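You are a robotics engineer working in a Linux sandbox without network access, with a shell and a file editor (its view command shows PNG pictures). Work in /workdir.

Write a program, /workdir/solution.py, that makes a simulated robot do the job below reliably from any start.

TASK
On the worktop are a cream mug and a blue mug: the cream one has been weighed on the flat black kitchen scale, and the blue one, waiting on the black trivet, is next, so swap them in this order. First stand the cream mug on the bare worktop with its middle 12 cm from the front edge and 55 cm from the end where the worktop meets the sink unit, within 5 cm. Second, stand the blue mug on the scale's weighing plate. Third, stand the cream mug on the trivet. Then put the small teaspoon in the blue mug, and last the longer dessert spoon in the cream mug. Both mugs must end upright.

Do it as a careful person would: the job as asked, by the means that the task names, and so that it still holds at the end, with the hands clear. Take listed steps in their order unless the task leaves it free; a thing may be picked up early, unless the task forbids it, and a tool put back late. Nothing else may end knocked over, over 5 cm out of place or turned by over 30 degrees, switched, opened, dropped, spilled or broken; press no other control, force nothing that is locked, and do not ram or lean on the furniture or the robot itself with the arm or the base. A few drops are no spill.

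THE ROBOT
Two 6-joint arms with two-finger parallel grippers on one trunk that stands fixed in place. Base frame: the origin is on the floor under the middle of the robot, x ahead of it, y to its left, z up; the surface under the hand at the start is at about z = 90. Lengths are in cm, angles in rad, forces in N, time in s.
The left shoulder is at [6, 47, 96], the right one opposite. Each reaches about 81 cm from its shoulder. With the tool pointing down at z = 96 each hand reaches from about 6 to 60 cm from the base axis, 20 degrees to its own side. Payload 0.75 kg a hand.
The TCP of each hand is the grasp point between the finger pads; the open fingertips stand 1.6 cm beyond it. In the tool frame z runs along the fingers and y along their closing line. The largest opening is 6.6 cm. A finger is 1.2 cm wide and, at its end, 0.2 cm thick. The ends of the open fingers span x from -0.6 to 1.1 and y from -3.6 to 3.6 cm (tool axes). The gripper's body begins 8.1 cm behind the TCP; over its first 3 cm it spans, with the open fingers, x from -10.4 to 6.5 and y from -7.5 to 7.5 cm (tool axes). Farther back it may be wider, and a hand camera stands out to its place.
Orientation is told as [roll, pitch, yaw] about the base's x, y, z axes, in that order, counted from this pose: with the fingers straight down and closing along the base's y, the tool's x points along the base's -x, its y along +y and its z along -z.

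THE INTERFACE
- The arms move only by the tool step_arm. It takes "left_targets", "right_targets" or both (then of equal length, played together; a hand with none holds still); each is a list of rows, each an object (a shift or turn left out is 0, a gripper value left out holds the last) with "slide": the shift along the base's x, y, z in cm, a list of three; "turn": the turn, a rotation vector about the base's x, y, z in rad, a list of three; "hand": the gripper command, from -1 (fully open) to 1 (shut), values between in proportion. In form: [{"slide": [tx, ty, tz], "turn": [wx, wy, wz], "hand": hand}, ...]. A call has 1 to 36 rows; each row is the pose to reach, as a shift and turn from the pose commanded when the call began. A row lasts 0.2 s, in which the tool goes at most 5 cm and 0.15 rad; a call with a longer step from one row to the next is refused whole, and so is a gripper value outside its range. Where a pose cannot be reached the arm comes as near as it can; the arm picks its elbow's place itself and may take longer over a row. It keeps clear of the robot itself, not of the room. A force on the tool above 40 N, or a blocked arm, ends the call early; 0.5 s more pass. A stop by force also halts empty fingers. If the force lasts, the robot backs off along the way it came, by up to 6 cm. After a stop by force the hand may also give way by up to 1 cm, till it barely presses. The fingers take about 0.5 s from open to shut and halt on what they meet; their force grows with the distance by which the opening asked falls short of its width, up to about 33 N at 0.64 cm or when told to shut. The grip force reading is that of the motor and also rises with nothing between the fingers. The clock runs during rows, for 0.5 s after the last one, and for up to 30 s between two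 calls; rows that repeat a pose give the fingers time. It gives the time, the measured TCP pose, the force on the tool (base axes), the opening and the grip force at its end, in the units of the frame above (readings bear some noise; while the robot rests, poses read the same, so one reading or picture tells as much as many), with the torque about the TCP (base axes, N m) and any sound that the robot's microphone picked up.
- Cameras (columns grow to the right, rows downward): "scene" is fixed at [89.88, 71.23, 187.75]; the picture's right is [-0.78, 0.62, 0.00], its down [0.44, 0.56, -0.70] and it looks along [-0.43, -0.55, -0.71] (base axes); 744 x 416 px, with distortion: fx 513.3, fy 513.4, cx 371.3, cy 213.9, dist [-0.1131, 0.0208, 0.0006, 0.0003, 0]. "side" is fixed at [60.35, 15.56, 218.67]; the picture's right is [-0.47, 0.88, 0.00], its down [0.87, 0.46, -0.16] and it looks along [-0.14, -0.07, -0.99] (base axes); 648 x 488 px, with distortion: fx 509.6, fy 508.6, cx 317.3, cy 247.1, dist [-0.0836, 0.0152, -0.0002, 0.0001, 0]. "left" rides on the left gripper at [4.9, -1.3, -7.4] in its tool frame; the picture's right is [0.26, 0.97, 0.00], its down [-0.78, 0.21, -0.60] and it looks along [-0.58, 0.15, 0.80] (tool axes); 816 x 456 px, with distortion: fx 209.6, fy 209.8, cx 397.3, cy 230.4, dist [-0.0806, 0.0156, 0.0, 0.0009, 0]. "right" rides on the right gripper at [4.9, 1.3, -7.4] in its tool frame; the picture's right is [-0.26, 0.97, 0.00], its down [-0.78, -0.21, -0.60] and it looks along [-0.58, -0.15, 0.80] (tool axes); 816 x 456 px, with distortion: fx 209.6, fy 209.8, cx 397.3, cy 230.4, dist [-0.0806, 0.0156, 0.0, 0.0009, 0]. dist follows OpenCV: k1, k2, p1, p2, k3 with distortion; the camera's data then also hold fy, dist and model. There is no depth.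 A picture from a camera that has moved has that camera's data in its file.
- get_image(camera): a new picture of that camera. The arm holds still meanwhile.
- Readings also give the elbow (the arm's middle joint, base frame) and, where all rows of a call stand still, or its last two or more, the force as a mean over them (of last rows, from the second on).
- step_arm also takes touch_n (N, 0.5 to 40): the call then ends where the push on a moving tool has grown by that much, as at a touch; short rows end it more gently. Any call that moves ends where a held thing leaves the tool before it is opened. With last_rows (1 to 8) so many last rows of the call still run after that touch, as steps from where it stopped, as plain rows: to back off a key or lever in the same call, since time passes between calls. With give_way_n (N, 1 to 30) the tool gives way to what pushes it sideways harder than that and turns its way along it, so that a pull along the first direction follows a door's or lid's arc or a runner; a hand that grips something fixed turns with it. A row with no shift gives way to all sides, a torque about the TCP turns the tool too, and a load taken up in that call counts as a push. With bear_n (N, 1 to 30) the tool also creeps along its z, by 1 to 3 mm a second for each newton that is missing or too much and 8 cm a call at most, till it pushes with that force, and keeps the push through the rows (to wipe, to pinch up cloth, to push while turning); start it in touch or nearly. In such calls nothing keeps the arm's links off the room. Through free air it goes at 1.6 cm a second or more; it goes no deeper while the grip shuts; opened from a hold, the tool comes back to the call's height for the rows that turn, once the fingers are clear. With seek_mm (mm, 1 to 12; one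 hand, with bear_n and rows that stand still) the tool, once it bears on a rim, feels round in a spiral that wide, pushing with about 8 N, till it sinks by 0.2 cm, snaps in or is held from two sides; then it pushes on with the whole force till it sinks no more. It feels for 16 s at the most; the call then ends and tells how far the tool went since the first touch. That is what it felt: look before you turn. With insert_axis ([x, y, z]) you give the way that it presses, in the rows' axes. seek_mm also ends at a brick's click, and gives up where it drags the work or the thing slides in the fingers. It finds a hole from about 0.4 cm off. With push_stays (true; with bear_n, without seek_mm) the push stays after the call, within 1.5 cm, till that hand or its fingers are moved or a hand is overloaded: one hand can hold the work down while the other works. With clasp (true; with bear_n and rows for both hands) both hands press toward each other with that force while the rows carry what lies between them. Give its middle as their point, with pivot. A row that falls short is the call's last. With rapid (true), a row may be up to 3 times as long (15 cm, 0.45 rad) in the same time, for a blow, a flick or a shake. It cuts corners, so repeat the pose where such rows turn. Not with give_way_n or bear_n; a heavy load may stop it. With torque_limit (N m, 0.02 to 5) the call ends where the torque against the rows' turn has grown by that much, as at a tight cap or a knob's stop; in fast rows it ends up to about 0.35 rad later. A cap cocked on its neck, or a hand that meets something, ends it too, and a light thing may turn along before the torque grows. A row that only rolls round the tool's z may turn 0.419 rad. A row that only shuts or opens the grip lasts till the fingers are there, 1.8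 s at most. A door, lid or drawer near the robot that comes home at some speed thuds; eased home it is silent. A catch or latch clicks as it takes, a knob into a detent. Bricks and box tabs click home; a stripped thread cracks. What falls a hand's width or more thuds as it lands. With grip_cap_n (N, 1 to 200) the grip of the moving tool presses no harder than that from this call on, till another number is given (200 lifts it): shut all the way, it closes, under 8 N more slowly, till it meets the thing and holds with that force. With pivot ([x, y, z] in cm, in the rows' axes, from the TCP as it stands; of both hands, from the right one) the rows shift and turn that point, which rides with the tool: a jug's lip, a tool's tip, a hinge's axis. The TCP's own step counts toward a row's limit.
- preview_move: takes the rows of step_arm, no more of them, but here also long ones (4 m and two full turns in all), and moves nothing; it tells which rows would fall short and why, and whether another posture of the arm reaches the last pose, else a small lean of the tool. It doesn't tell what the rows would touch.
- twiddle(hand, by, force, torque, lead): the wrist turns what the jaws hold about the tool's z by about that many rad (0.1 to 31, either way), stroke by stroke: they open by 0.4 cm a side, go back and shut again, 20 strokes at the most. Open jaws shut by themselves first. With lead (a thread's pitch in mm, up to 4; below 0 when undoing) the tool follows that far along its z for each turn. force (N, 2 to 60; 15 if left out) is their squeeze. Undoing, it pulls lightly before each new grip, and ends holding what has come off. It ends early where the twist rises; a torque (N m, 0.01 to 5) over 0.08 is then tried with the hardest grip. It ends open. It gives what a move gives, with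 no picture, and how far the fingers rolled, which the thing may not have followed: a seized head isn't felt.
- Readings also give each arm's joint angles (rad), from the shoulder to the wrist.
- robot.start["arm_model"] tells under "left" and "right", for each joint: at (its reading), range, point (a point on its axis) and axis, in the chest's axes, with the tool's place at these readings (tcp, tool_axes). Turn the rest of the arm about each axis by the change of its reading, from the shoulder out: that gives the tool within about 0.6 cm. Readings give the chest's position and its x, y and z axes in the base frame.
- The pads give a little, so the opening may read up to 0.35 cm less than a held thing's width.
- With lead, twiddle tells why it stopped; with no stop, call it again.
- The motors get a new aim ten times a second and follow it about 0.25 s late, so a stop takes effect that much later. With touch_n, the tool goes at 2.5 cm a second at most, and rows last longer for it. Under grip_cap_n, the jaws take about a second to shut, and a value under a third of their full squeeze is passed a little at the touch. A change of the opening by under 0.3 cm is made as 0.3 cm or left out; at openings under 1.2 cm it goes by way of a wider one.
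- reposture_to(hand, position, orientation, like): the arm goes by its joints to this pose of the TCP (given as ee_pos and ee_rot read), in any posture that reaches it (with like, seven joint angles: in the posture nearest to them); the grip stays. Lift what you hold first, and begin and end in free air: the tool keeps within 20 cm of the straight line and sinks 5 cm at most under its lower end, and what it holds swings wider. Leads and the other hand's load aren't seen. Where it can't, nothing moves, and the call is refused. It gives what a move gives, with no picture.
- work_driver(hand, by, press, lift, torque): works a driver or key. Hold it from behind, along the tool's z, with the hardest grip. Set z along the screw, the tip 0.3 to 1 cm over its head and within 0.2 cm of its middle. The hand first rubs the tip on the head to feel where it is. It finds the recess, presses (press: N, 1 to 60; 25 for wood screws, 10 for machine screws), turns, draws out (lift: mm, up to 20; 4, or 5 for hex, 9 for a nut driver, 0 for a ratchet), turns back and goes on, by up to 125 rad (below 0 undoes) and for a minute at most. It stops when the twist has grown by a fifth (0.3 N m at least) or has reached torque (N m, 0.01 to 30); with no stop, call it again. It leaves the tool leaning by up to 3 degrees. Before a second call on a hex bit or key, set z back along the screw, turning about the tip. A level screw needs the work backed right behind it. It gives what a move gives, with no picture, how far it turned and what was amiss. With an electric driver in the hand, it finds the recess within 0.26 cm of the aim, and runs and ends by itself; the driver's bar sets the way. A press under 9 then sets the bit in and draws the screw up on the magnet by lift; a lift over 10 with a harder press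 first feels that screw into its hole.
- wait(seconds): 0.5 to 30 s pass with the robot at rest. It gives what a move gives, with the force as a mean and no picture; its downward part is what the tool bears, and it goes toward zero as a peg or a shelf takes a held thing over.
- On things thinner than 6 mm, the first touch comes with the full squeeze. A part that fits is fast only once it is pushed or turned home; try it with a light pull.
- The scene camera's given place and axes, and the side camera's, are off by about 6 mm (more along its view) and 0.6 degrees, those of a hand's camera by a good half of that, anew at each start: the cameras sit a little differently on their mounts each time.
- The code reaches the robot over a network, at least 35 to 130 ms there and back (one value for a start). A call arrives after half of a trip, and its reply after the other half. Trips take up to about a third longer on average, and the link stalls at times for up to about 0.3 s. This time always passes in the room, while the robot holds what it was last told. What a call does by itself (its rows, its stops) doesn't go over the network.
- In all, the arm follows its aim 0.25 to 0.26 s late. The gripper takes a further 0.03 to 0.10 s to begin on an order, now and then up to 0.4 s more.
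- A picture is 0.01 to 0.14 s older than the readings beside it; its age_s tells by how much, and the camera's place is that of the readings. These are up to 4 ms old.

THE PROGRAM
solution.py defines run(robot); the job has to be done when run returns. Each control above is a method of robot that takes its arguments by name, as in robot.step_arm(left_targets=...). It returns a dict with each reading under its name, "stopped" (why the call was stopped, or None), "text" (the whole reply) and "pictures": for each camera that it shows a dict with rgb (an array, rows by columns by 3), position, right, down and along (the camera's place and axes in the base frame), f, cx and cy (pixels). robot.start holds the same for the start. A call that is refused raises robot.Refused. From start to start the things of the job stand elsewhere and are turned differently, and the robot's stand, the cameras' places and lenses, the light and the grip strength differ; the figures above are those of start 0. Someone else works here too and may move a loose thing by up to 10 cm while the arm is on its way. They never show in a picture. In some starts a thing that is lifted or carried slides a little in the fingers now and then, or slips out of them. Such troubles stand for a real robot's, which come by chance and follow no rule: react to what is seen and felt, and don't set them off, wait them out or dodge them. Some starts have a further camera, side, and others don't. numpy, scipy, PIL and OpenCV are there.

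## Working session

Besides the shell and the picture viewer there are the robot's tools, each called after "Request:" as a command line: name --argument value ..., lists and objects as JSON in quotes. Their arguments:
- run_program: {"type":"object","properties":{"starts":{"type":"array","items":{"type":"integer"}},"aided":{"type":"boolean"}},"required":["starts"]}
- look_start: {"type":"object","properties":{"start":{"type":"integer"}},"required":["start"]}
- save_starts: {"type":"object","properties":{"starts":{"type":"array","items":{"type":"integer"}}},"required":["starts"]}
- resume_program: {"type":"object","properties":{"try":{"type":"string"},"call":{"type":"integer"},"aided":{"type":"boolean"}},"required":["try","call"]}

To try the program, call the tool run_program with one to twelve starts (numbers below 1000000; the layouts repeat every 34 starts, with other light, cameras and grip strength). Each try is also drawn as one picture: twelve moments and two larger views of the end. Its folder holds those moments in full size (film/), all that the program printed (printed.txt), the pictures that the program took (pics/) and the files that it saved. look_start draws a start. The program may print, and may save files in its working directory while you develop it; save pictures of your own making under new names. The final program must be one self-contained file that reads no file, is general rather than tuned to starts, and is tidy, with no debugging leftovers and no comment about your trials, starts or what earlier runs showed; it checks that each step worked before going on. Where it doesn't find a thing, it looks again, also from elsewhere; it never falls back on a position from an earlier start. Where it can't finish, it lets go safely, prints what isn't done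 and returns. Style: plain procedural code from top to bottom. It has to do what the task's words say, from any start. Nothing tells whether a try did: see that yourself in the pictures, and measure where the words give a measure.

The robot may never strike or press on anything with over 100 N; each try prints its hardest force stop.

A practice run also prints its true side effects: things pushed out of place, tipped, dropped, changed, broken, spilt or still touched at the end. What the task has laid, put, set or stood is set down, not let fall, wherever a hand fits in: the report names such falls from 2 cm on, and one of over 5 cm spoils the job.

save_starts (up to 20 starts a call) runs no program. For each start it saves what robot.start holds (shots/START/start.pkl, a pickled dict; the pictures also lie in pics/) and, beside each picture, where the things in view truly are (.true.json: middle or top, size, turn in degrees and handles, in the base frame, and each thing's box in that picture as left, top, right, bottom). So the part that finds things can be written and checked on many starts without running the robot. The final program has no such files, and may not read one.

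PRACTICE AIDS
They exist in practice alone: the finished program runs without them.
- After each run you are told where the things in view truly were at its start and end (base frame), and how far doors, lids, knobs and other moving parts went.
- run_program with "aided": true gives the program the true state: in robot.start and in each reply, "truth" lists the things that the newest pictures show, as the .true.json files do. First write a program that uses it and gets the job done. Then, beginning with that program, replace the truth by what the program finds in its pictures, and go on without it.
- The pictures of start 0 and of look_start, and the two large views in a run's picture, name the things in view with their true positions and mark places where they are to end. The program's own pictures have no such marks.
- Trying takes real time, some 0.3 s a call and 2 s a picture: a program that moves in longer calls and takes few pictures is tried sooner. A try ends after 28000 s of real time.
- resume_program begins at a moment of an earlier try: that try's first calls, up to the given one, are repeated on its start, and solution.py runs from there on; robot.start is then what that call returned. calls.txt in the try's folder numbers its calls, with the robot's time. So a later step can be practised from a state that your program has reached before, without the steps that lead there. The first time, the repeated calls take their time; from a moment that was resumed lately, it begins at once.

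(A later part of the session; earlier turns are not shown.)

```bash
cd /workdir; python3 - <<'E'
import pickle, numpy as np, json, glob, os
from PIL import Image, ImageDraw
for s in range(0,40):
    st=pickle.load(open(f'shots/{s}/start.pkl','rb'))
    p=st['pictures']['scene']; q=st['pictures'].get('side'); l=st['pictures']['left']
    print(s,p['position'],p['along'],p['f'],p['rgb'].shape,'|',q['position'],q['f'],q['rgb'].shape,'|',l['f'],l['rgb'].shape, st['left_ee_pos'], st['chest position'])
os.makedirs('v',exist_ok=True)
for k in range(2):
    W=Image.new('RGB',(4*500,5*300))
    for i in range(20):
        s=k*20+i
        im=Image.open(f'shots/{s}/pics/000_scene.png').convert('RGB').resize((500,300))
        ImageDraw.Draw(im).text((5,5),str(s),fill=(255,0,0))
        W.paste(im,((i%4)*500,(i//4)*300))
    W.save(f'v/sheet{k}.png')
E
```

```text
0 [ 89.88  71.23 187.75] [-0.4342 -0.5482 -0.7148] 513.3 (416, 744, 3) | [ 60.35  15.56 218.67] 509.6 (488, 648, 3) | 209.6 (456, 816, 3) [30.04, 46.98, 115.82] [0.0, -0.0, 96.0]
1 [ 47.77 -65.75 193.45] [ 0.022   0.5831 -0.8121] 524.5 (416, 744, 3) | [ 59.78   9.97 219.78] 542.3 (488, 648, 3) | 209.6 (456, 816, 3) [30.03, 47.03, 115.85] [0.01, -0.01, 96.0]
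2 [ 34.63  60.83 188.27] [ 0.138  -0.6023 -0.7862] 473.6 (416, 744, 3) | [ 67.27 -37.63 202.79] 454.7 (488, 648, 3) | 209.6 (456, 816, 3) [30.06, 46.97, 119.68] [-0.0, 0.01, 95.99]
3 [ 39.06  67.02 182.65] [ 0.1012 -0.5884 -0.8022] 385.0 (416, 744, 3) | [ 69.67  20.04 205.81] 536.1 (488, 648, 3) | 209.6 (456, 816, 3) [30.05, 46.98, 115.81] [-0.01, -0.0, 96.0]
4 [ 68.65  65.85 190.6 ] [-0.2141 -0.5514 -0.8063] 481.0 (416, 744, 3) | [ 46.13   8.38 215.21] 608.7 (488, 648, 3) | 209.6 (456, 816, 3) [30.02, 47.02, 115.77] [0.0, -0.0, 96.01]
5 [ 84.24  96.25 213.67] [-0.2304 -0.6019 -0.7646] 524.5 (416, 744, 3) | [ 82.79  28.15 211.61] 579.9 (488, 648, 3) | 209.6 (456, 816, 3) [30.06, 47.01, 115.8] [-0.0, 0.01, 96.01]
6 [ 59.3   70.5  181.29] [-0.1508 -0.6776 -0.7199] 433.4 (416, 744, 3) | [ 78.45   0.71 204.7 ] 495.5 (488, 648, 3) | 209.6 (456, 816, 3) [30.08, 46.97, 119.76] [-0.0, -0.0, 96.02]
7 [ 88.69  55.45 188.34] [-0.3711 -0.5407 -0.7549] 510.2 (416, 744, 3) | [ 41.04   2.4  212.41] 400.7 (488, 648, 3) | 209.6 (456, 816, 3) [30.05, 47.04, 115.79] [-0.0, -0.01, 96.01]
8 [ 70.91  77.32 175.73] [-0.2151 -0.7027 -0.6782] 433.5 (416, 744, 3) | [ 84.23 -24.55 203.91] 406.3 (488, 648, 3) | 209.6 (456, 816, 3) [30.04, 47.01, 115.77] [-0.01, -0.0, 95.99]
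9 [ 36.03 -80.09 165.6 ] [ 0.1682  0.7432 -0.6476] 410.2 (416, 744, 3) | [ 49.47  37.03 206.91] 491.4 (488, 648, 3) | 209.6 (456, 816, 3) [26.11, 12.76, 119.98] [0.0, 0.01, 96.03]
10 [ 54.99 -47.12 196.25] [-0.0447  0.4487 -0.8925] 473.6 (416, 744, 3) | [ 69.02  14.79 213.87] 544.3 (488, 648, 3) | 209.6 (456, 816, 3) [30.07, 47.01, 119.6] [-0.01, -0.01, 96.0]
11 [ 90.06  66.35 193.04] [-0.4364 -0.502  -0.7467] 524.5 (416, 744, 3) | [ 29.42  -2.61 217.26] 584.3 (488, 648, 3) | 209.6 (456, 816, 3) [30.07, 46.98, 115.8] [0.01, -0.02, 95.99]
12 [ 60.57 -52.31 191.68] [-0.0332  0.4404 -0.8972] 502.2 (416, 744, 3) | [ 61.09  17.75 209.07] 496.0 (488, 648, 3) | 209.6 (456, 816, 3) [30.04, 46.97, 115.81] [-0.0, -0.01, 96.0]
13 [ 75.39  53.25 190.81] [-0.2742 -0.5514 -0.7879] 481.4 (416, 744, 3) | [ 76.36 -20.83 202.39] 416.9 (488, 648, 3) | 209.6 (456, 816, 3) [30.03, 47.02, 115.85] [0.0, 0.01, 96.0]
14 [ 55.28 -67.18 192.19] [-0.0496  0.5804 -0.8128] 524.5 (416, 744, 3) | [ 63.49  -8.53 218.65] 504.6 (488, 648, 3) | 209.6 (456, 816, 3) [30.07, 47.01, 115.8] [-0.01, 0.0, 96.0]
15 [ 59.9  -64.94 194.11] [-0.0494  0.556  -0.8297] 480.2 (416, 744, 3) | [ 70.69  18.61 220.25] 572.8 (488, 648, 3) | 209.6 (456, 816, 3) [25.02, 14.74, 120.13] [-0.0, 0.01, 95.99]
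16 [ 68.35  76.5  191.86] [-0.1962 -0.5708 -0.7973] 445.5 (416, 744, 3) | [ 67.71 -14.36 217.61] 498.4 (488, 648, 3) | 209.6 (456, 816, 3) [30.01, 46.97, 115.76] [-0.01, 0.01, 95.99]
17 [  1.57 -50.9  188.59] [ 0.3424  0.4633 -0.8174] 439.0 (416, 744, 3) | [ 35.51   8.03 218.17] 548.0 (488, 648, 3) | 209.6 (456, 816, 3) [30.03, 46.96, 115.82] [-0.0, -0.0, 96.01]
18 [ 78.49  96.61 163.47] [-0.3188 -0.7687 -0.5545] 466.5 (416, 744, 3) | [ 66.46  13.98 218.91] 570.6 (488, 648, 3) | 209.6 (456, 816, 3) [30.03, 47.02, 115.87] [0.0, -0.02, 95.99]
19 [ 92.8   55.73 191.56] [-0.4604 -0.4918 -0.739 ] 524.5 (416, 744, 3) | [ 15.5   15.59 207.62] 545.1 (488, 648, 3) | 209.6 (456, 816, 3) [30.03, 47.05, 115.81] [0.0, 0.01, 96.0]
20 [ 77.73  75.85 195.63] [-0.2602 -0.5571 -0.7886] 419.6 (416, 744, 3) | [ 75.6  -28.31 214.4 ] 608.7 (488, 648, 3) | 209.6 (456, 816, 3) [30.02, 47.04, 115.81] [-0.02, 0.01, 96.01]
21 [ 59.37 -72.12 173.19] [-0.0877  0.6709 -0.7363] 430.1 (416, 744, 3) | [ 77.98  14.62 205.36] 533.8 (488, 648, 3) | 209.6 (456, 816, 3) [30.1, 47.03, 119.75] [-0.01, 0.01, 95.99]
22 [ 81.41  80.92 170.78] [-0.3392 -0.7091 -0.6182] 463.7 (416, 744, 3) | [ 84.75 -17.44 211.04] 465.8 (488, 648, 3) | 209.6 (456, 816, 3) [30.12, 46.97, 119.81] [0.02, 0.0, 96.0]
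23 [ 74.78  80.75 173.68] [-0.2852 -0.6972 -0.6577] 480.9 (416, 744, 3) | [ 66.35  -3.42 214.83] 426.6 (488, 648, 3) | 209.6 (456, 816, 3) [30.04, 46.98, 115.77] [-0.0, -0.02, 96.01]
24 [ 94.1   64.24 183.77] [-0.4601 -0.5451 -0.7009] 524.5 (416, 744, 3) | [ 60.84  19.78 210.9 ] 535.2 (488, 648, 3) | 209.6 (456, 816, 3) [30.05, 47.0, 119.67] [-0.01, -0.01, 96.01]
25 [ 66.32  75.9  181.18] [-0.1928 -0.6483 -0.7366] 453.4 (416, 744, 3) | [ 67.98  -6.72 214.39] 435.4 (488, 648, 3) | 209.6 (456, 816, 3) [30.07, 46.93, 115.8] [0.0, -0.01, 95.97]
26 [ -1.93 -56.2  181.71] [ 0.3924  0.5311 -0.7509] 446.2 (416, 744, 3) | [ 58.47  14.83 219.26] 566.6 (488, 648, 3) | 209.6 (456, 816, 3) [25.24, 14.32, 120.11] [-0.0, -0.01, 96.01]
27 [ 74.29  94.93 169.03] [-0.2732 -0.7503 -0.602 ] 448.0 (416, 744, 3) | [ 87.41  12.54 210.73] 546.4 (488, 648, 3) | 209.6 (456, 816, 3) [30.01, 46.95, 115.78] [-0.0, -0.01, 96.0]
28 [ 76.78  87.92 161.22] [-0.3129 -0.782  -0.539 ] 463.8 (416, 744, 3) | [ 81.84  26.11 207.03] 575.8 (488, 648, 3) | 209.6 (456, 816, 3) [30.04, 46.99, 115.79] [0.02, -0.01, 96.0]
29 [ 87.65  89.13 168.23] [-0.41   -0.7061 -0.5773] 487.2 (416, 744, 3) | [ 24.2  -1.5 215.4] 539.7 (488, 648, 3) | 209.6 (456, 816, 3) [30.0, 47.05, 115.82] [-0.0, 0.02, 96.01]
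30 [ 38.63  60.77 188.24] [ 0.1005 -0.5421 -0.8343] 369.3 (416, 744, 3) | [ 78.72  13.1  207.06] 537.9 (488, 648, 3) | 209.6 (456, 816, 3) [30.08, 47.04, 119.7] [0.0, 0.0, 96.0]
31 [ 92.79 109.33 186.29] [-0.3357 -0.7501 -0.5698] 524.5 (416, 744, 3) | [ 56.89  12.04 209.67] 600.7 (488, 648, 3) | 209.6 (456, 816, 3) [30.08, 46.98, 115.83] [-0.01, -0.0, 96.01]
32 [ 67.19 -97.78 211.21] [-0.198   0.6297 -0.7512] 524.5 (416, 744, 3) | [ 50.85  27.76 220.09] 433.4 (488, 648, 3) | 209.6 (456, 816, 3) [30.0, 47.04, 115.77] [-0.01, -0.0, 96.0]
33 [ 50.26  68.77 187.02] [-0.0228 -0.6167 -0.7869] 397.9 (416, 744, 3) | [ 65.63   6.16 214.42] 552.3 (488, 648, 3) | 209.6 (456, 816, 3) [30.05, 46.98, 115.81] [-0.0, -0.01, 96.01]
34 [ 52.33  98.2  165.27] [-0.0505 -0.7821 -0.6211] 398.1 (416, 744, 3) | [ 24.65 -18.59 213.17] 608.7 (488, 648, 3) | 209.6 (456, 816, 3) [30.04, 46.97, 115.82] [-0.0, 0.0, 96.0]
35 [ 16.8  -58.79 191.06] [ 0.2655  0.5304 -0.8051] 510.3 (416, 744, 3) | [ 27.6   -1.51 216.71] 566.3 (488, 648, 3) | 209.6 (456, 816, 3) [30.03, 47.02, 115.84] [-0.01, -0.01, 95.99]
36 [ 81.46  72.98 176.1 ] [-0.3569 -0.67   -0.651 ] 521.5 (416, 744, 3) | [ 77.81 -16.85 207.39] 407.6 (488, 648, 3) | 209.6 (456, 816, 3) [30.08, 46.96, 119.63] [-0.01, 0.02, 95.99]
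37 [ 74.35  86.52 160.3 ] [-0.2791 -0.7932 -0.5412] 470.6 (416, 744, 3) | [ 70.95  15.55 206.67] 527.4 (488, 648, 3) | 209.6 (456, 816, 3) [30.07, 46.98, 115.8] [-0.0, -0.01, 96.0]
38 [ 1.6000e-01 -5.3300e+01  1.8357e+02] [ 0.4034  0.4808 -0.7786] 439.8 (416, 744, 3) | [ 63.47 -29.12 211.1 ] 489.2 (488, 648, 3) | 209.6 (456, 816, 3) [25.53, 13.85, 120.05] [-0.01, 0.0, 95.99]
39 [ 55.3  -74.32 184.46] [-0.0288  0.6591 -0.7515] 461.8 (416, 744, 3) | [ 43.81 -12.98 215.62] 608.7 (488, 648, 3) | 209.6 (456, 816, 3) [30.05, 47.01, 115.8] [0.0, 0.01, 96.01]
```

View /workdir/v/sheet0.png

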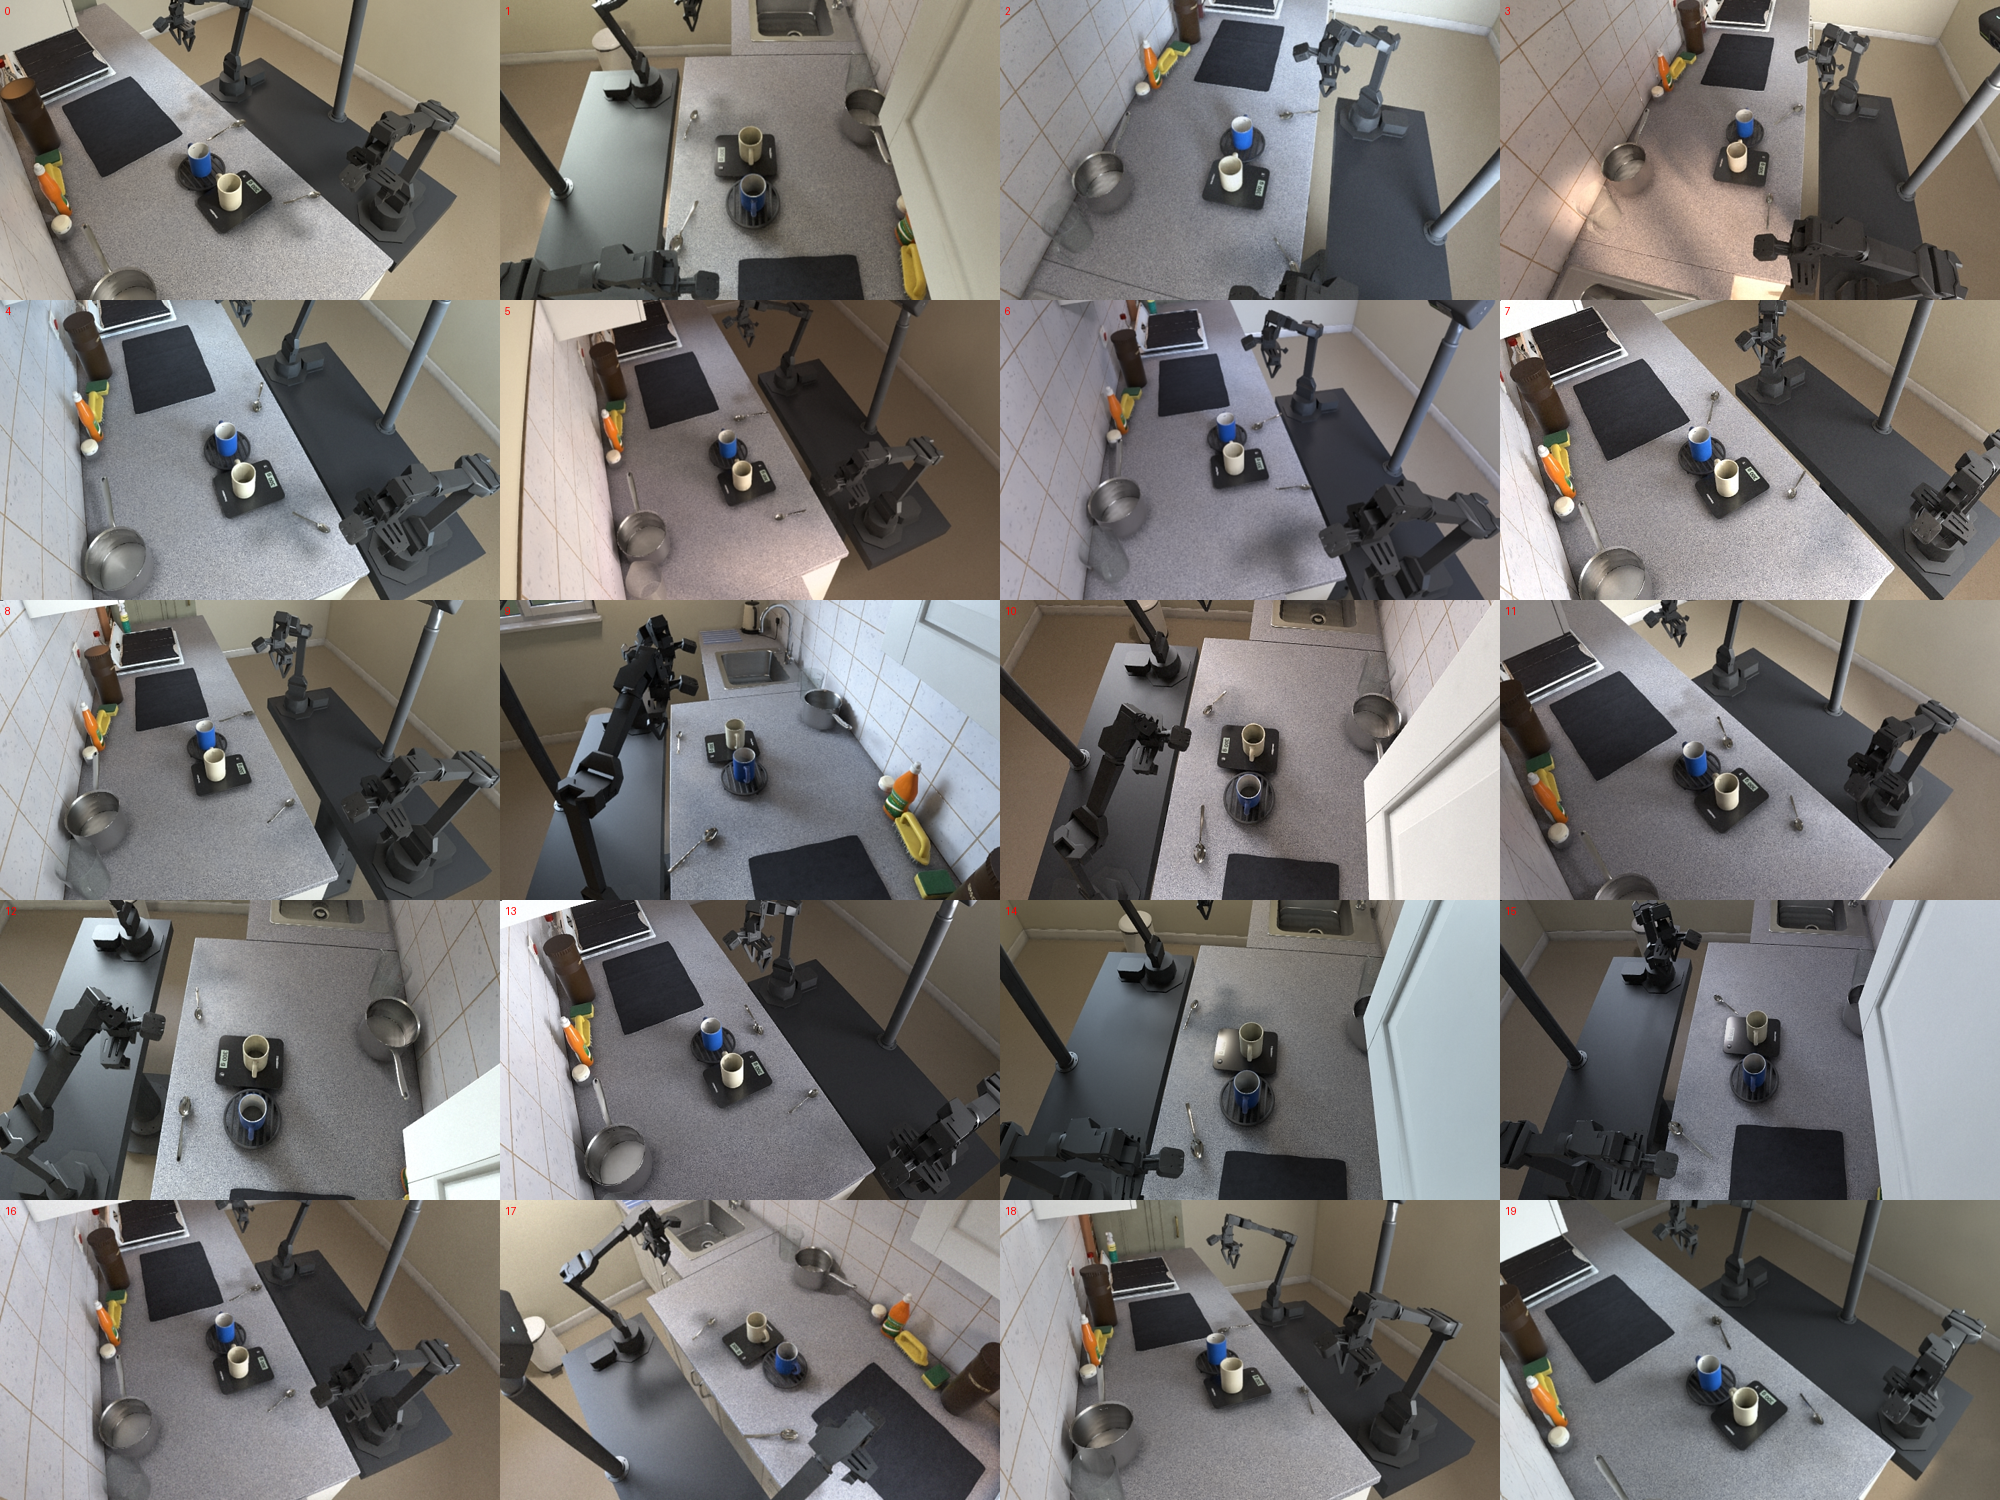

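View /workdir/v/sheet1.png

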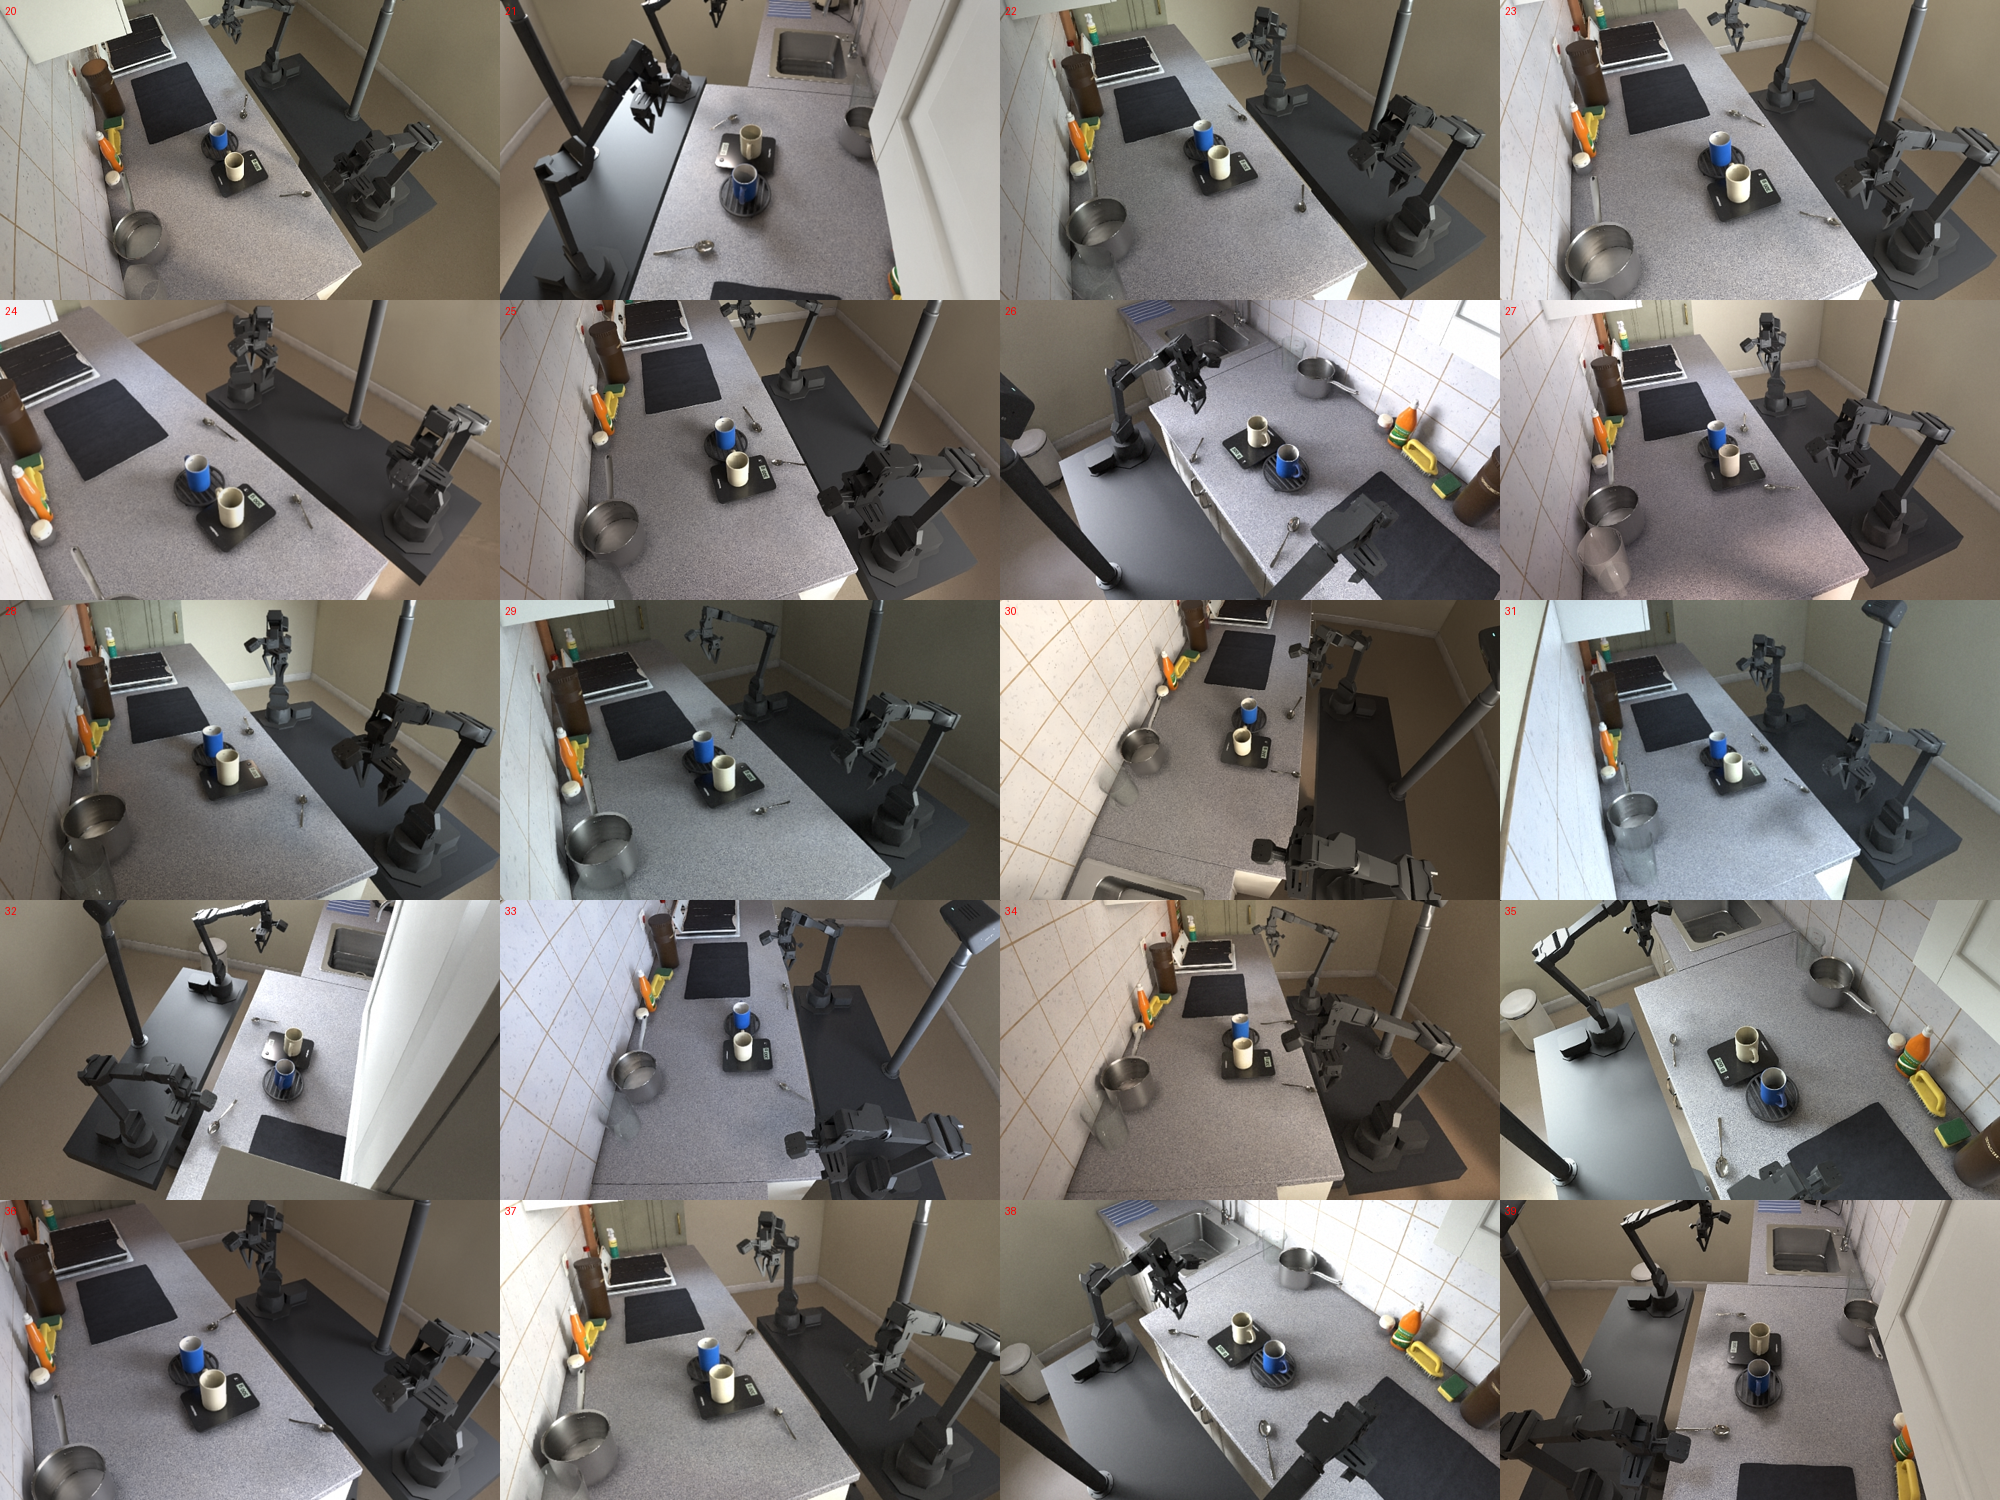

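```bash
cd /workdir; python3 - <<'E'
from PIL import Image, ImageDraw
for k in range(2):
    W=Image.new('RGB',(5*400,4*301))
    for i in range(20):
        s=k*20+i
        im=Image.open(f'shots/{s}/pics/000_side.png').convert('RGB').resize((400,301))
        ImageDraw.Draw(im).text((5,5),str(s),fill=(255,0,0))
        W.paste(im,((i%5)*400,(i//5)*301))
    W.save(f'v/side{k}.png')
E
```

```text
(no output)
```

View /workdir/v/side0.png

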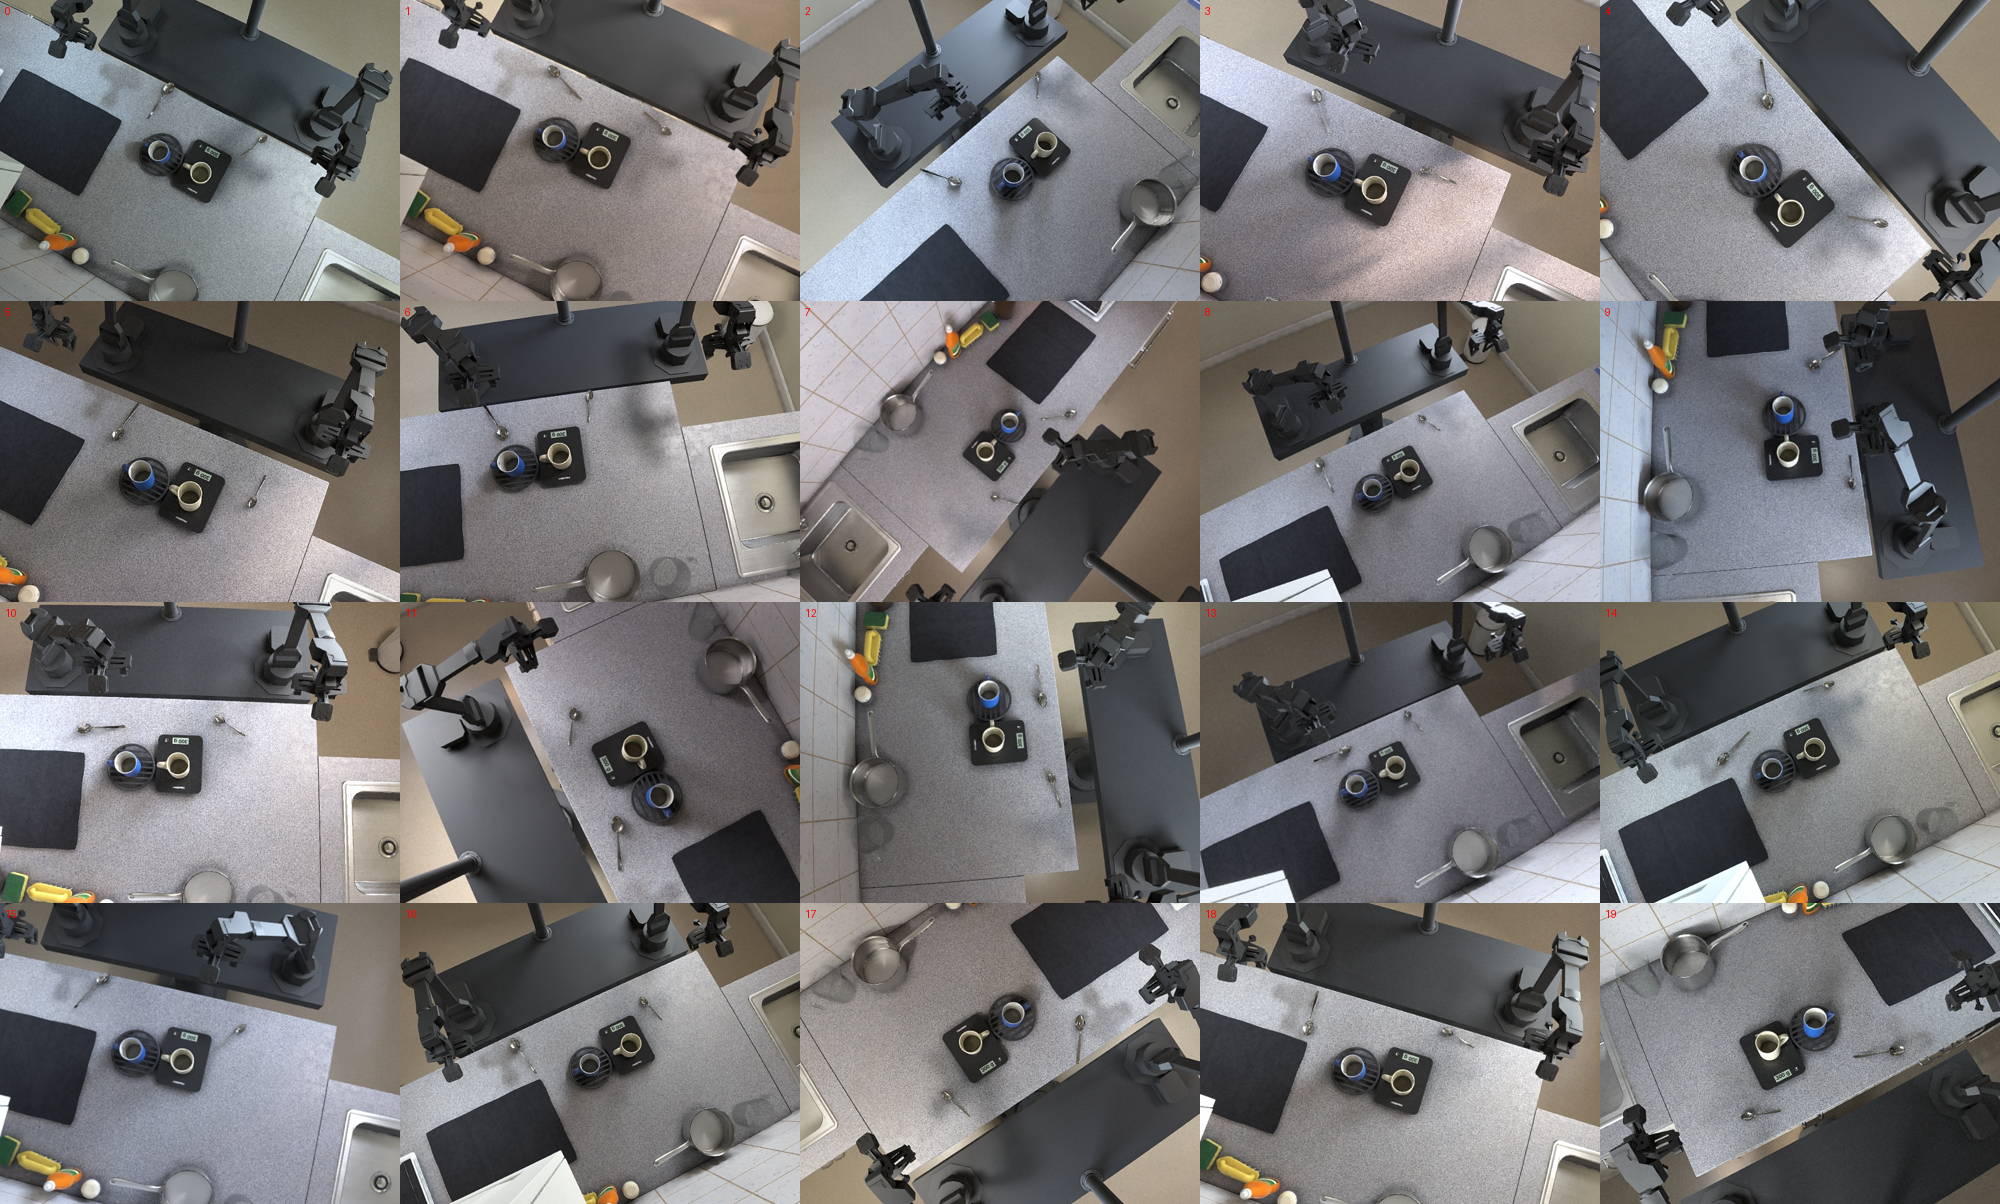

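Request:
look_start --start 6

```text
clock: 0.0
left_ee_pos: [30.08, 46.97, 119.76]
left_ee_rot: [0.002, 0.007, 0.0]
left_ft_force: [-0.3, 0.2, 0.4]
left_torque: [-0.05, 0.0, 0.02]
left_width: 6.6
left_grasp_force: 0.0
left_joint angles: [0.002, -0.283, 0.0, 1.396, -0.002, 2.037, 0.002]
left_elbow: [3.3, 47.0, 126.49]
right_ee_pos: [30.84, -28.32, 120.16]
right_ee_rot: [-0.005, 0.009, 0.002]
right_ft_force: [0.3, 0.6, 1.0]
right_torque: [0.02, 0.0, 0.01]
right_width: 6.6
right_grasp_force: 0.1
right_joint angles: [0.644, -0.04, 0.0, 1.129, 0.002, 2.063, 0.644]
right_elbow: [9.8, -44.2, 126.19]
chest position: [-0.0, -0.0, 96.02]
chest axes: [[1.0, -0.0002, 0.0], [0.0002, 1.0, 0.0], [0.0, 0.0, 1.0]]
pictures: runs/003_start6/pics/000_scene.png, runs/003_start6/pics/000_right.png, runs/003_start6/pics/000_left.png, runs/003_start6/pics/000_side.png
```

View /workdir/runs/003_start6/pics/000_side.png

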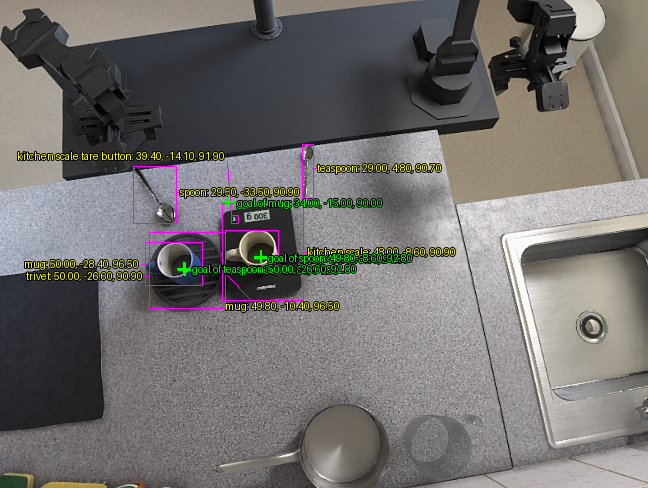

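```bash
cd /workdir; python3 - <<'E'
import pickle, numpy as np, json, glob, os
for s in range(34):
    st=pickle.load(open(f'shots/{s}/start.pkl','rb'))
    things={}
    for f in glob.glob(f'shots/{s}/pics/*.true.json'):
        for t in json.load(open(f))['things']:
            things[t['name']]=t
    print(s, st['left_ee_pos'], st['right_ee_pos'], st['left_ee_rot'], st['right_ee_rot'], things['clear worktop end']['top'], things.get('new carbon filter',{}).get('centre'), things.get('top drawer unit drawer',{}).get('handles'))
names=set()
for f in glob.glob('shots/*/pics/*.true.json'):
    for t in json.load(open(f))['things']:
        if t['name'] not in names:
            names.add(t['name']); print(f,t)
E
```

```text
0 [30.04, 46.98, 115.82] [30.05, -46.98, 115.76] [0.002, 0.007, 0.0] [0.002, 0.009, -0.002] [55.0, 24.0, 90.0] [63.0, -55.0, 90.3] [[21.0, -57.7, 79.6]]
1 [30.03, 47.03, 115.85] [30.04, -46.99, 115.84] [0.0, 0.006, -0.002] [0.002, 0.007, 0.0] [55.0, 24.0, 90.0] [63.0, -55.0, 90.3] [[21.0, -57.7, 79.6]]
2 [30.06, 46.97, 119.68] [27.7, -22.01, 120.13] [0.002, 0.005, 0.002] [-0.007, 0.009, 0.002] [60.0, 4.0, 90.0] None None
3 [30.05, 46.98, 115.81] [24.98, -14.86, 120.12] [0.002, 0.007, 0.0] [-0.009, 0.004, 0.002] [60.0, 9.0, 90.0] None None
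4 [30.02, 47.02, 115.77] [30.03, -46.95, 115.81] [0.002, 0.009, 0.001] [0.0, 0.005, -0.002] [55.0, 14.0, 90.0] None None
5 [30.06, 47.01, 115.8] [30.07, -47.05, 115.81] [-0.002, 0.005, -0.002] [-0.002, 0.007, 0.0] [60.0, 19.0, 90.0] None None
6 [30.08, 46.97, 119.76] [30.84, -28.32, 120.16] [0.002, 0.007, 0.0] [-0.005, 0.009, 0.002] [55.0, 4.0, 90.0] None None
7 [30.05, 47.04, 115.79] [28.03, -21.74, 120.14] [-0.002, 0.009, 0.0] [-0.009, 0.005, 0.0] [60.0, 9.0, 90.0] None None
8 [30.04, 47.01, 115.77] [27.38, -22.56, 120.21] [-0.002, 0.007, -0.002] [-0.005, 0.003, 0.002] [65.0, 9.0, 90.0] None None
9 [26.11, 12.76, 119.98] [25.48, -13.89, 120.11] [-0.009, -0.007, -0.002] [-0.009, 0.006, 0.0] [55.0, 14.0, 90.0] None None
10 [30.07, 47.01, 119.6] [25.76, -13.41, 120.05] [-0.002, 0.007, -0.002] [-0.011, 0.005, 0.002] [55.0, 24.0, 90.0] None None
11 [30.07, 46.98, 115.8] [30.06, -47.05, 115.8] [0.002, 0.007, 0.002] [0.002, 0.007, 0.002] [55.0, 24.0, 90.0] [63.0, -55.0, 90.3] [[21.0, -57.7, 79.6]]
12 [30.04, 46.97, 115.81] [29.53, -19.64, 120.13] [0.002, 0.005, 0.0] [-0.008, 0.007, 0.0] [65.0, 9.0, 90.0] None None
13 [30.03, 47.02, 115.85] [30.47, -28.74, 120.18] [-0.001, 0.005, -0.002] [-0.005, 0.007, 0.0] [55.0, 4.0, 90.0] None None
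14 [30.07, 47.01, 115.8] [30.04, -46.93, 115.83] [0.0, 0.006, 0.003] [0.002, 0.005, -0.002] [55.0, 24.0, 90.0] [63.0, -55.0, 90.3] [[21.0, -57.7, 79.6]]
15 [25.02, 14.74, 120.13] [30.04, -47.05, 115.82] [0.009, 0.004, 0.0] [-0.002, 0.007, 0.0] [60.0, 29.0, 90.0] None [[26.0, -52.7, 79.6]]
16 [30.01, 46.97, 115.76] [30.03, -47.0, 115.81] [0.0, 0.009, 0.002] [0.0, 0.007, 0.004] [55.0, 24.0, 90.0] [63.0, -55.0, 90.3] [[21.0, -57.7, 79.6]]
17 [30.03, 46.96, 115.82] [30.05, -46.95, 115.84] [0.002, 0.007, 0.0] [0.002, 0.007, -0.003] [55.0, 24.0, 90.0] [63.0, -55.0, 90.3] [[21.0, -57.7, 79.6]]
18 [30.03, 47.02, 115.87] [30.08, -47.04, 115.8] [-0.002, 0.005, -0.002] [-0.002, 0.007, -0.003] [55.0, 24.0, 90.0] [63.0, -55.0, 90.3] [[21.0, -57.7, 79.6]]
19 [30.03, 47.05, 115.81] [30.07, -47.0, 115.83] [0.0, 0.007, 0.0] [-0.002, 0.007, 0.003] [55.0, 14.0, 90.0] None None
20 [30.02, 47.04, 115.81] [30.06, -46.96, 115.83] [0.002, 0.007, -0.002] [0.001, 0.007, -0.002] [60.0, 29.0, 90.0] None [[26.0, -52.7, 79.6]]
21 [30.1, 47.03, 119.75] [24.89, -14.87, 120.14] [-0.002, 0.009, -0.002] [-0.009, 0.005, 0.002] [55.0, 9.0, 90.0] None None
22 [30.12, 46.97, 119.81] [29.3, -19.87, 120.19] [0.002, 0.005, 0.002] [-0.005, 0.007, 0.003] [60.0, 14.0, 90.0] None None
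23 [30.04, 46.98, 115.77] [30.03, -47.0, 115.83] [0.0, 0.009, 0.002] [-0.002, 0.007, 0.004] [55.0, 14.0, 90.0] None None
24 [30.05, 47.0, 119.67] [25.7, -13.39, 120.08] [0.002, 0.007, -0.003] [-0.009, 0.007, 0.004] [60.0, 14.0, 90.0] None None
25 [30.07, 46.93, 115.8] [30.05, -46.96, 115.87] [0.0, 0.007, 0.0] [0.002, 0.005, 0.003] [55.0, 14.0, 90.0] None None
26 [25.24, 14.32, 120.11] [30.07, -46.97, 115.8] [0.011, 0.003, 0.0] [0.002, 0.009, 0.003] [55.0, 24.0, 90.0] [63.0, -55.0, 90.3] [[21.0, -57.7, 79.6]]
27 [30.01, 46.95, 115.78] [25.1, -14.55, 120.17] [0.002, 0.007, 0.0] [-0.009, 0.003, 0.0] [55.0, 24.0, 90.0] None None
28 [30.04, 46.99, 115.79] [24.99, -14.75, 120.11] [0.0, 0.007, 0.004] [-0.009, 0.003, 0.002] [55.0, 14.0, 90.0] None None
29 [30.0, 47.05, 115.82] [30.05, -47.02, 115.83] [0.0, 0.007, -0.002] [-0.002, 0.007, 0.004] [55.0, 24.0, 90.0] [63.0, -55.0, 90.3] [[21.0, -57.7, 79.6]]
30 [30.08, 47.04, 119.7] [27.94, -21.75, 120.15] [-0.002, 0.005, 0.0] [-0.005, 0.007, 0.002] [60.0, 9.0, 90.0] None None
31 [30.08, 46.98, 115.83] [28.17, -21.56, 120.14] [0.004, 0.005, 0.002] [-0.009, 0.005, 0.0] [55.0, 14.0, 90.0] None None
32 [30.0, 47.04, 115.77] [30.05, -46.99, 115.83] [0.0, 0.009, -0.002] [0.0, 0.007, -0.004] [60.0, 29.0, 90.0] None [[26.0, -52.7, 79.6]]
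33 [30.05, 46.98, 115.81] [30.33, -28.9, 120.15] [0.001, 0.007, 0.0] [-0.007, 0.007, -0.002] [55.0, 9.0, 90.0] None None
shots/3/pics/000_side.true.json {'name': 'mug', 'centre': [54.8, 2.6, 96.5], 'size': [11.6, 7.8, 9.5], 'yaw': -90.0, 'tilt': 0, 'foot_top_z': [91.8, 101.3], 'handles': [[54.8, -2.8, 97.3]], 'box': [250, 285, 303, 331]}
shots/3/pics/000_side.true.json {'name': 'clear worktop end', 'top': [60.0, 9.0, 90.0], 'size': [66.0, 60.0], 'yaw': -90.0}
shots/3/pics/000_side.true.json {'name': 'kitchen scale pan', 'top': [54.8, 4.4, 91.8], 'size': [14.6, 14.0], 'yaw': -90.0}
shots/3/pics/000_side.true.json {'name': 'trivet', 'top': [55.0, -13.6, 91.8], 'size': [12.2, 12.2], 'yaw': -90.0}
shots/3/pics/000_side.true.json {'name': 'teaspoon', 'centre': [39.3, 21.4, 90.7], 'size': [14.0, 2.9, 1.4], 'yaw': -87.0, 'tilt': 0, 'foot_top_z': [90.0, 91.4], 'handles': [[39.2, 23.3, 90.7]], 'box': [356, 270, 416, 298]}
shots/3/pics/000_side.true.json {'name': 'spoon', 'centre': [35.5, -28.5, 90.9], 'size': [18.9, 3.9, 1.8], 'yaw': -134.0, 'tilt': 0, 'foot_top_z': [90.0, 91.8], 'handles': [[37.3, -26.6, 90.8]], 'box': [181, 144, 212, 216]}
shots/3/pics/000_side.true.json {'name': 'kitchen scale tare button', 'centre': [44.4, -1.1, 91.9], 'handles': [[44.4, -1.1, 92.1]], 'moves': 'slides', 'axis': [0.0, 0.0, -1.0], 'now': -0.0, 'shut_open': [0.0, 0.2], 'box': [280, 257, 288, 264]}
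shots/3/pics/000_side.true.json {'name': 'kitchen scale', 'centre': [53.0, 4.4, 90.9], 'size': [17.0, 22.0, 1.8], 'yaw': -90.0, 'tilt': 0, 'foot_top_z': [90.0, 91.8], 'box': [233, 249, 343, 367]}
shots/17/pics/000_side.true.json {'name': 'new carbon filter', 'centre': [63.0, -55.0, 90.3], 'corners': [[80.9, -81.2, 90.4], [81.0, -28.9, 90.4], [45.1, -29.0, 90.4], [45.2, -81.2, 90.4]], 'top_z': 90.5, 'own_corners': [[45.1, -29.0, 90.4], [45.2, -81.2, 90.4], [80.9, -81.2, 90.4], [81.0, -28.9, 90.4]], 'lies_open': 1.0, 'box': [341, -9, 601, 159]}
shots/17/pics/000_side.true.json {'name': 'top drawer unit drawer', 'centre': [45.7, -57.7, 77.8], 'handles': [[21.0, -57.7, 79.6]], 'moves': 'slides', 'axis': [-1.0, 0.0, 0.0], 'now': 0.0, 'shut_open': [0.0, 47.5], 'box': [541, 170, 579, 197]}
shots/17/pics/000_side.true.json {'name': 'new grease filter', 'centre': [63.0, -55.0, 90.1], 'corners': [[80.9, -81.2, 90.1], [80.9, -28.9, 90.1], [45.1, -29.0, 90.1], [45.2, -81.2, 90.1]], 'top_z': 90.2, 'own_corners': [[45.1, -29.0, 90.1], [45.2, -81.2, 90.1], [80.9, -81.2, 90.1], [80.9, -28.9, 90.1]], 'lies_open': 1.0}
```

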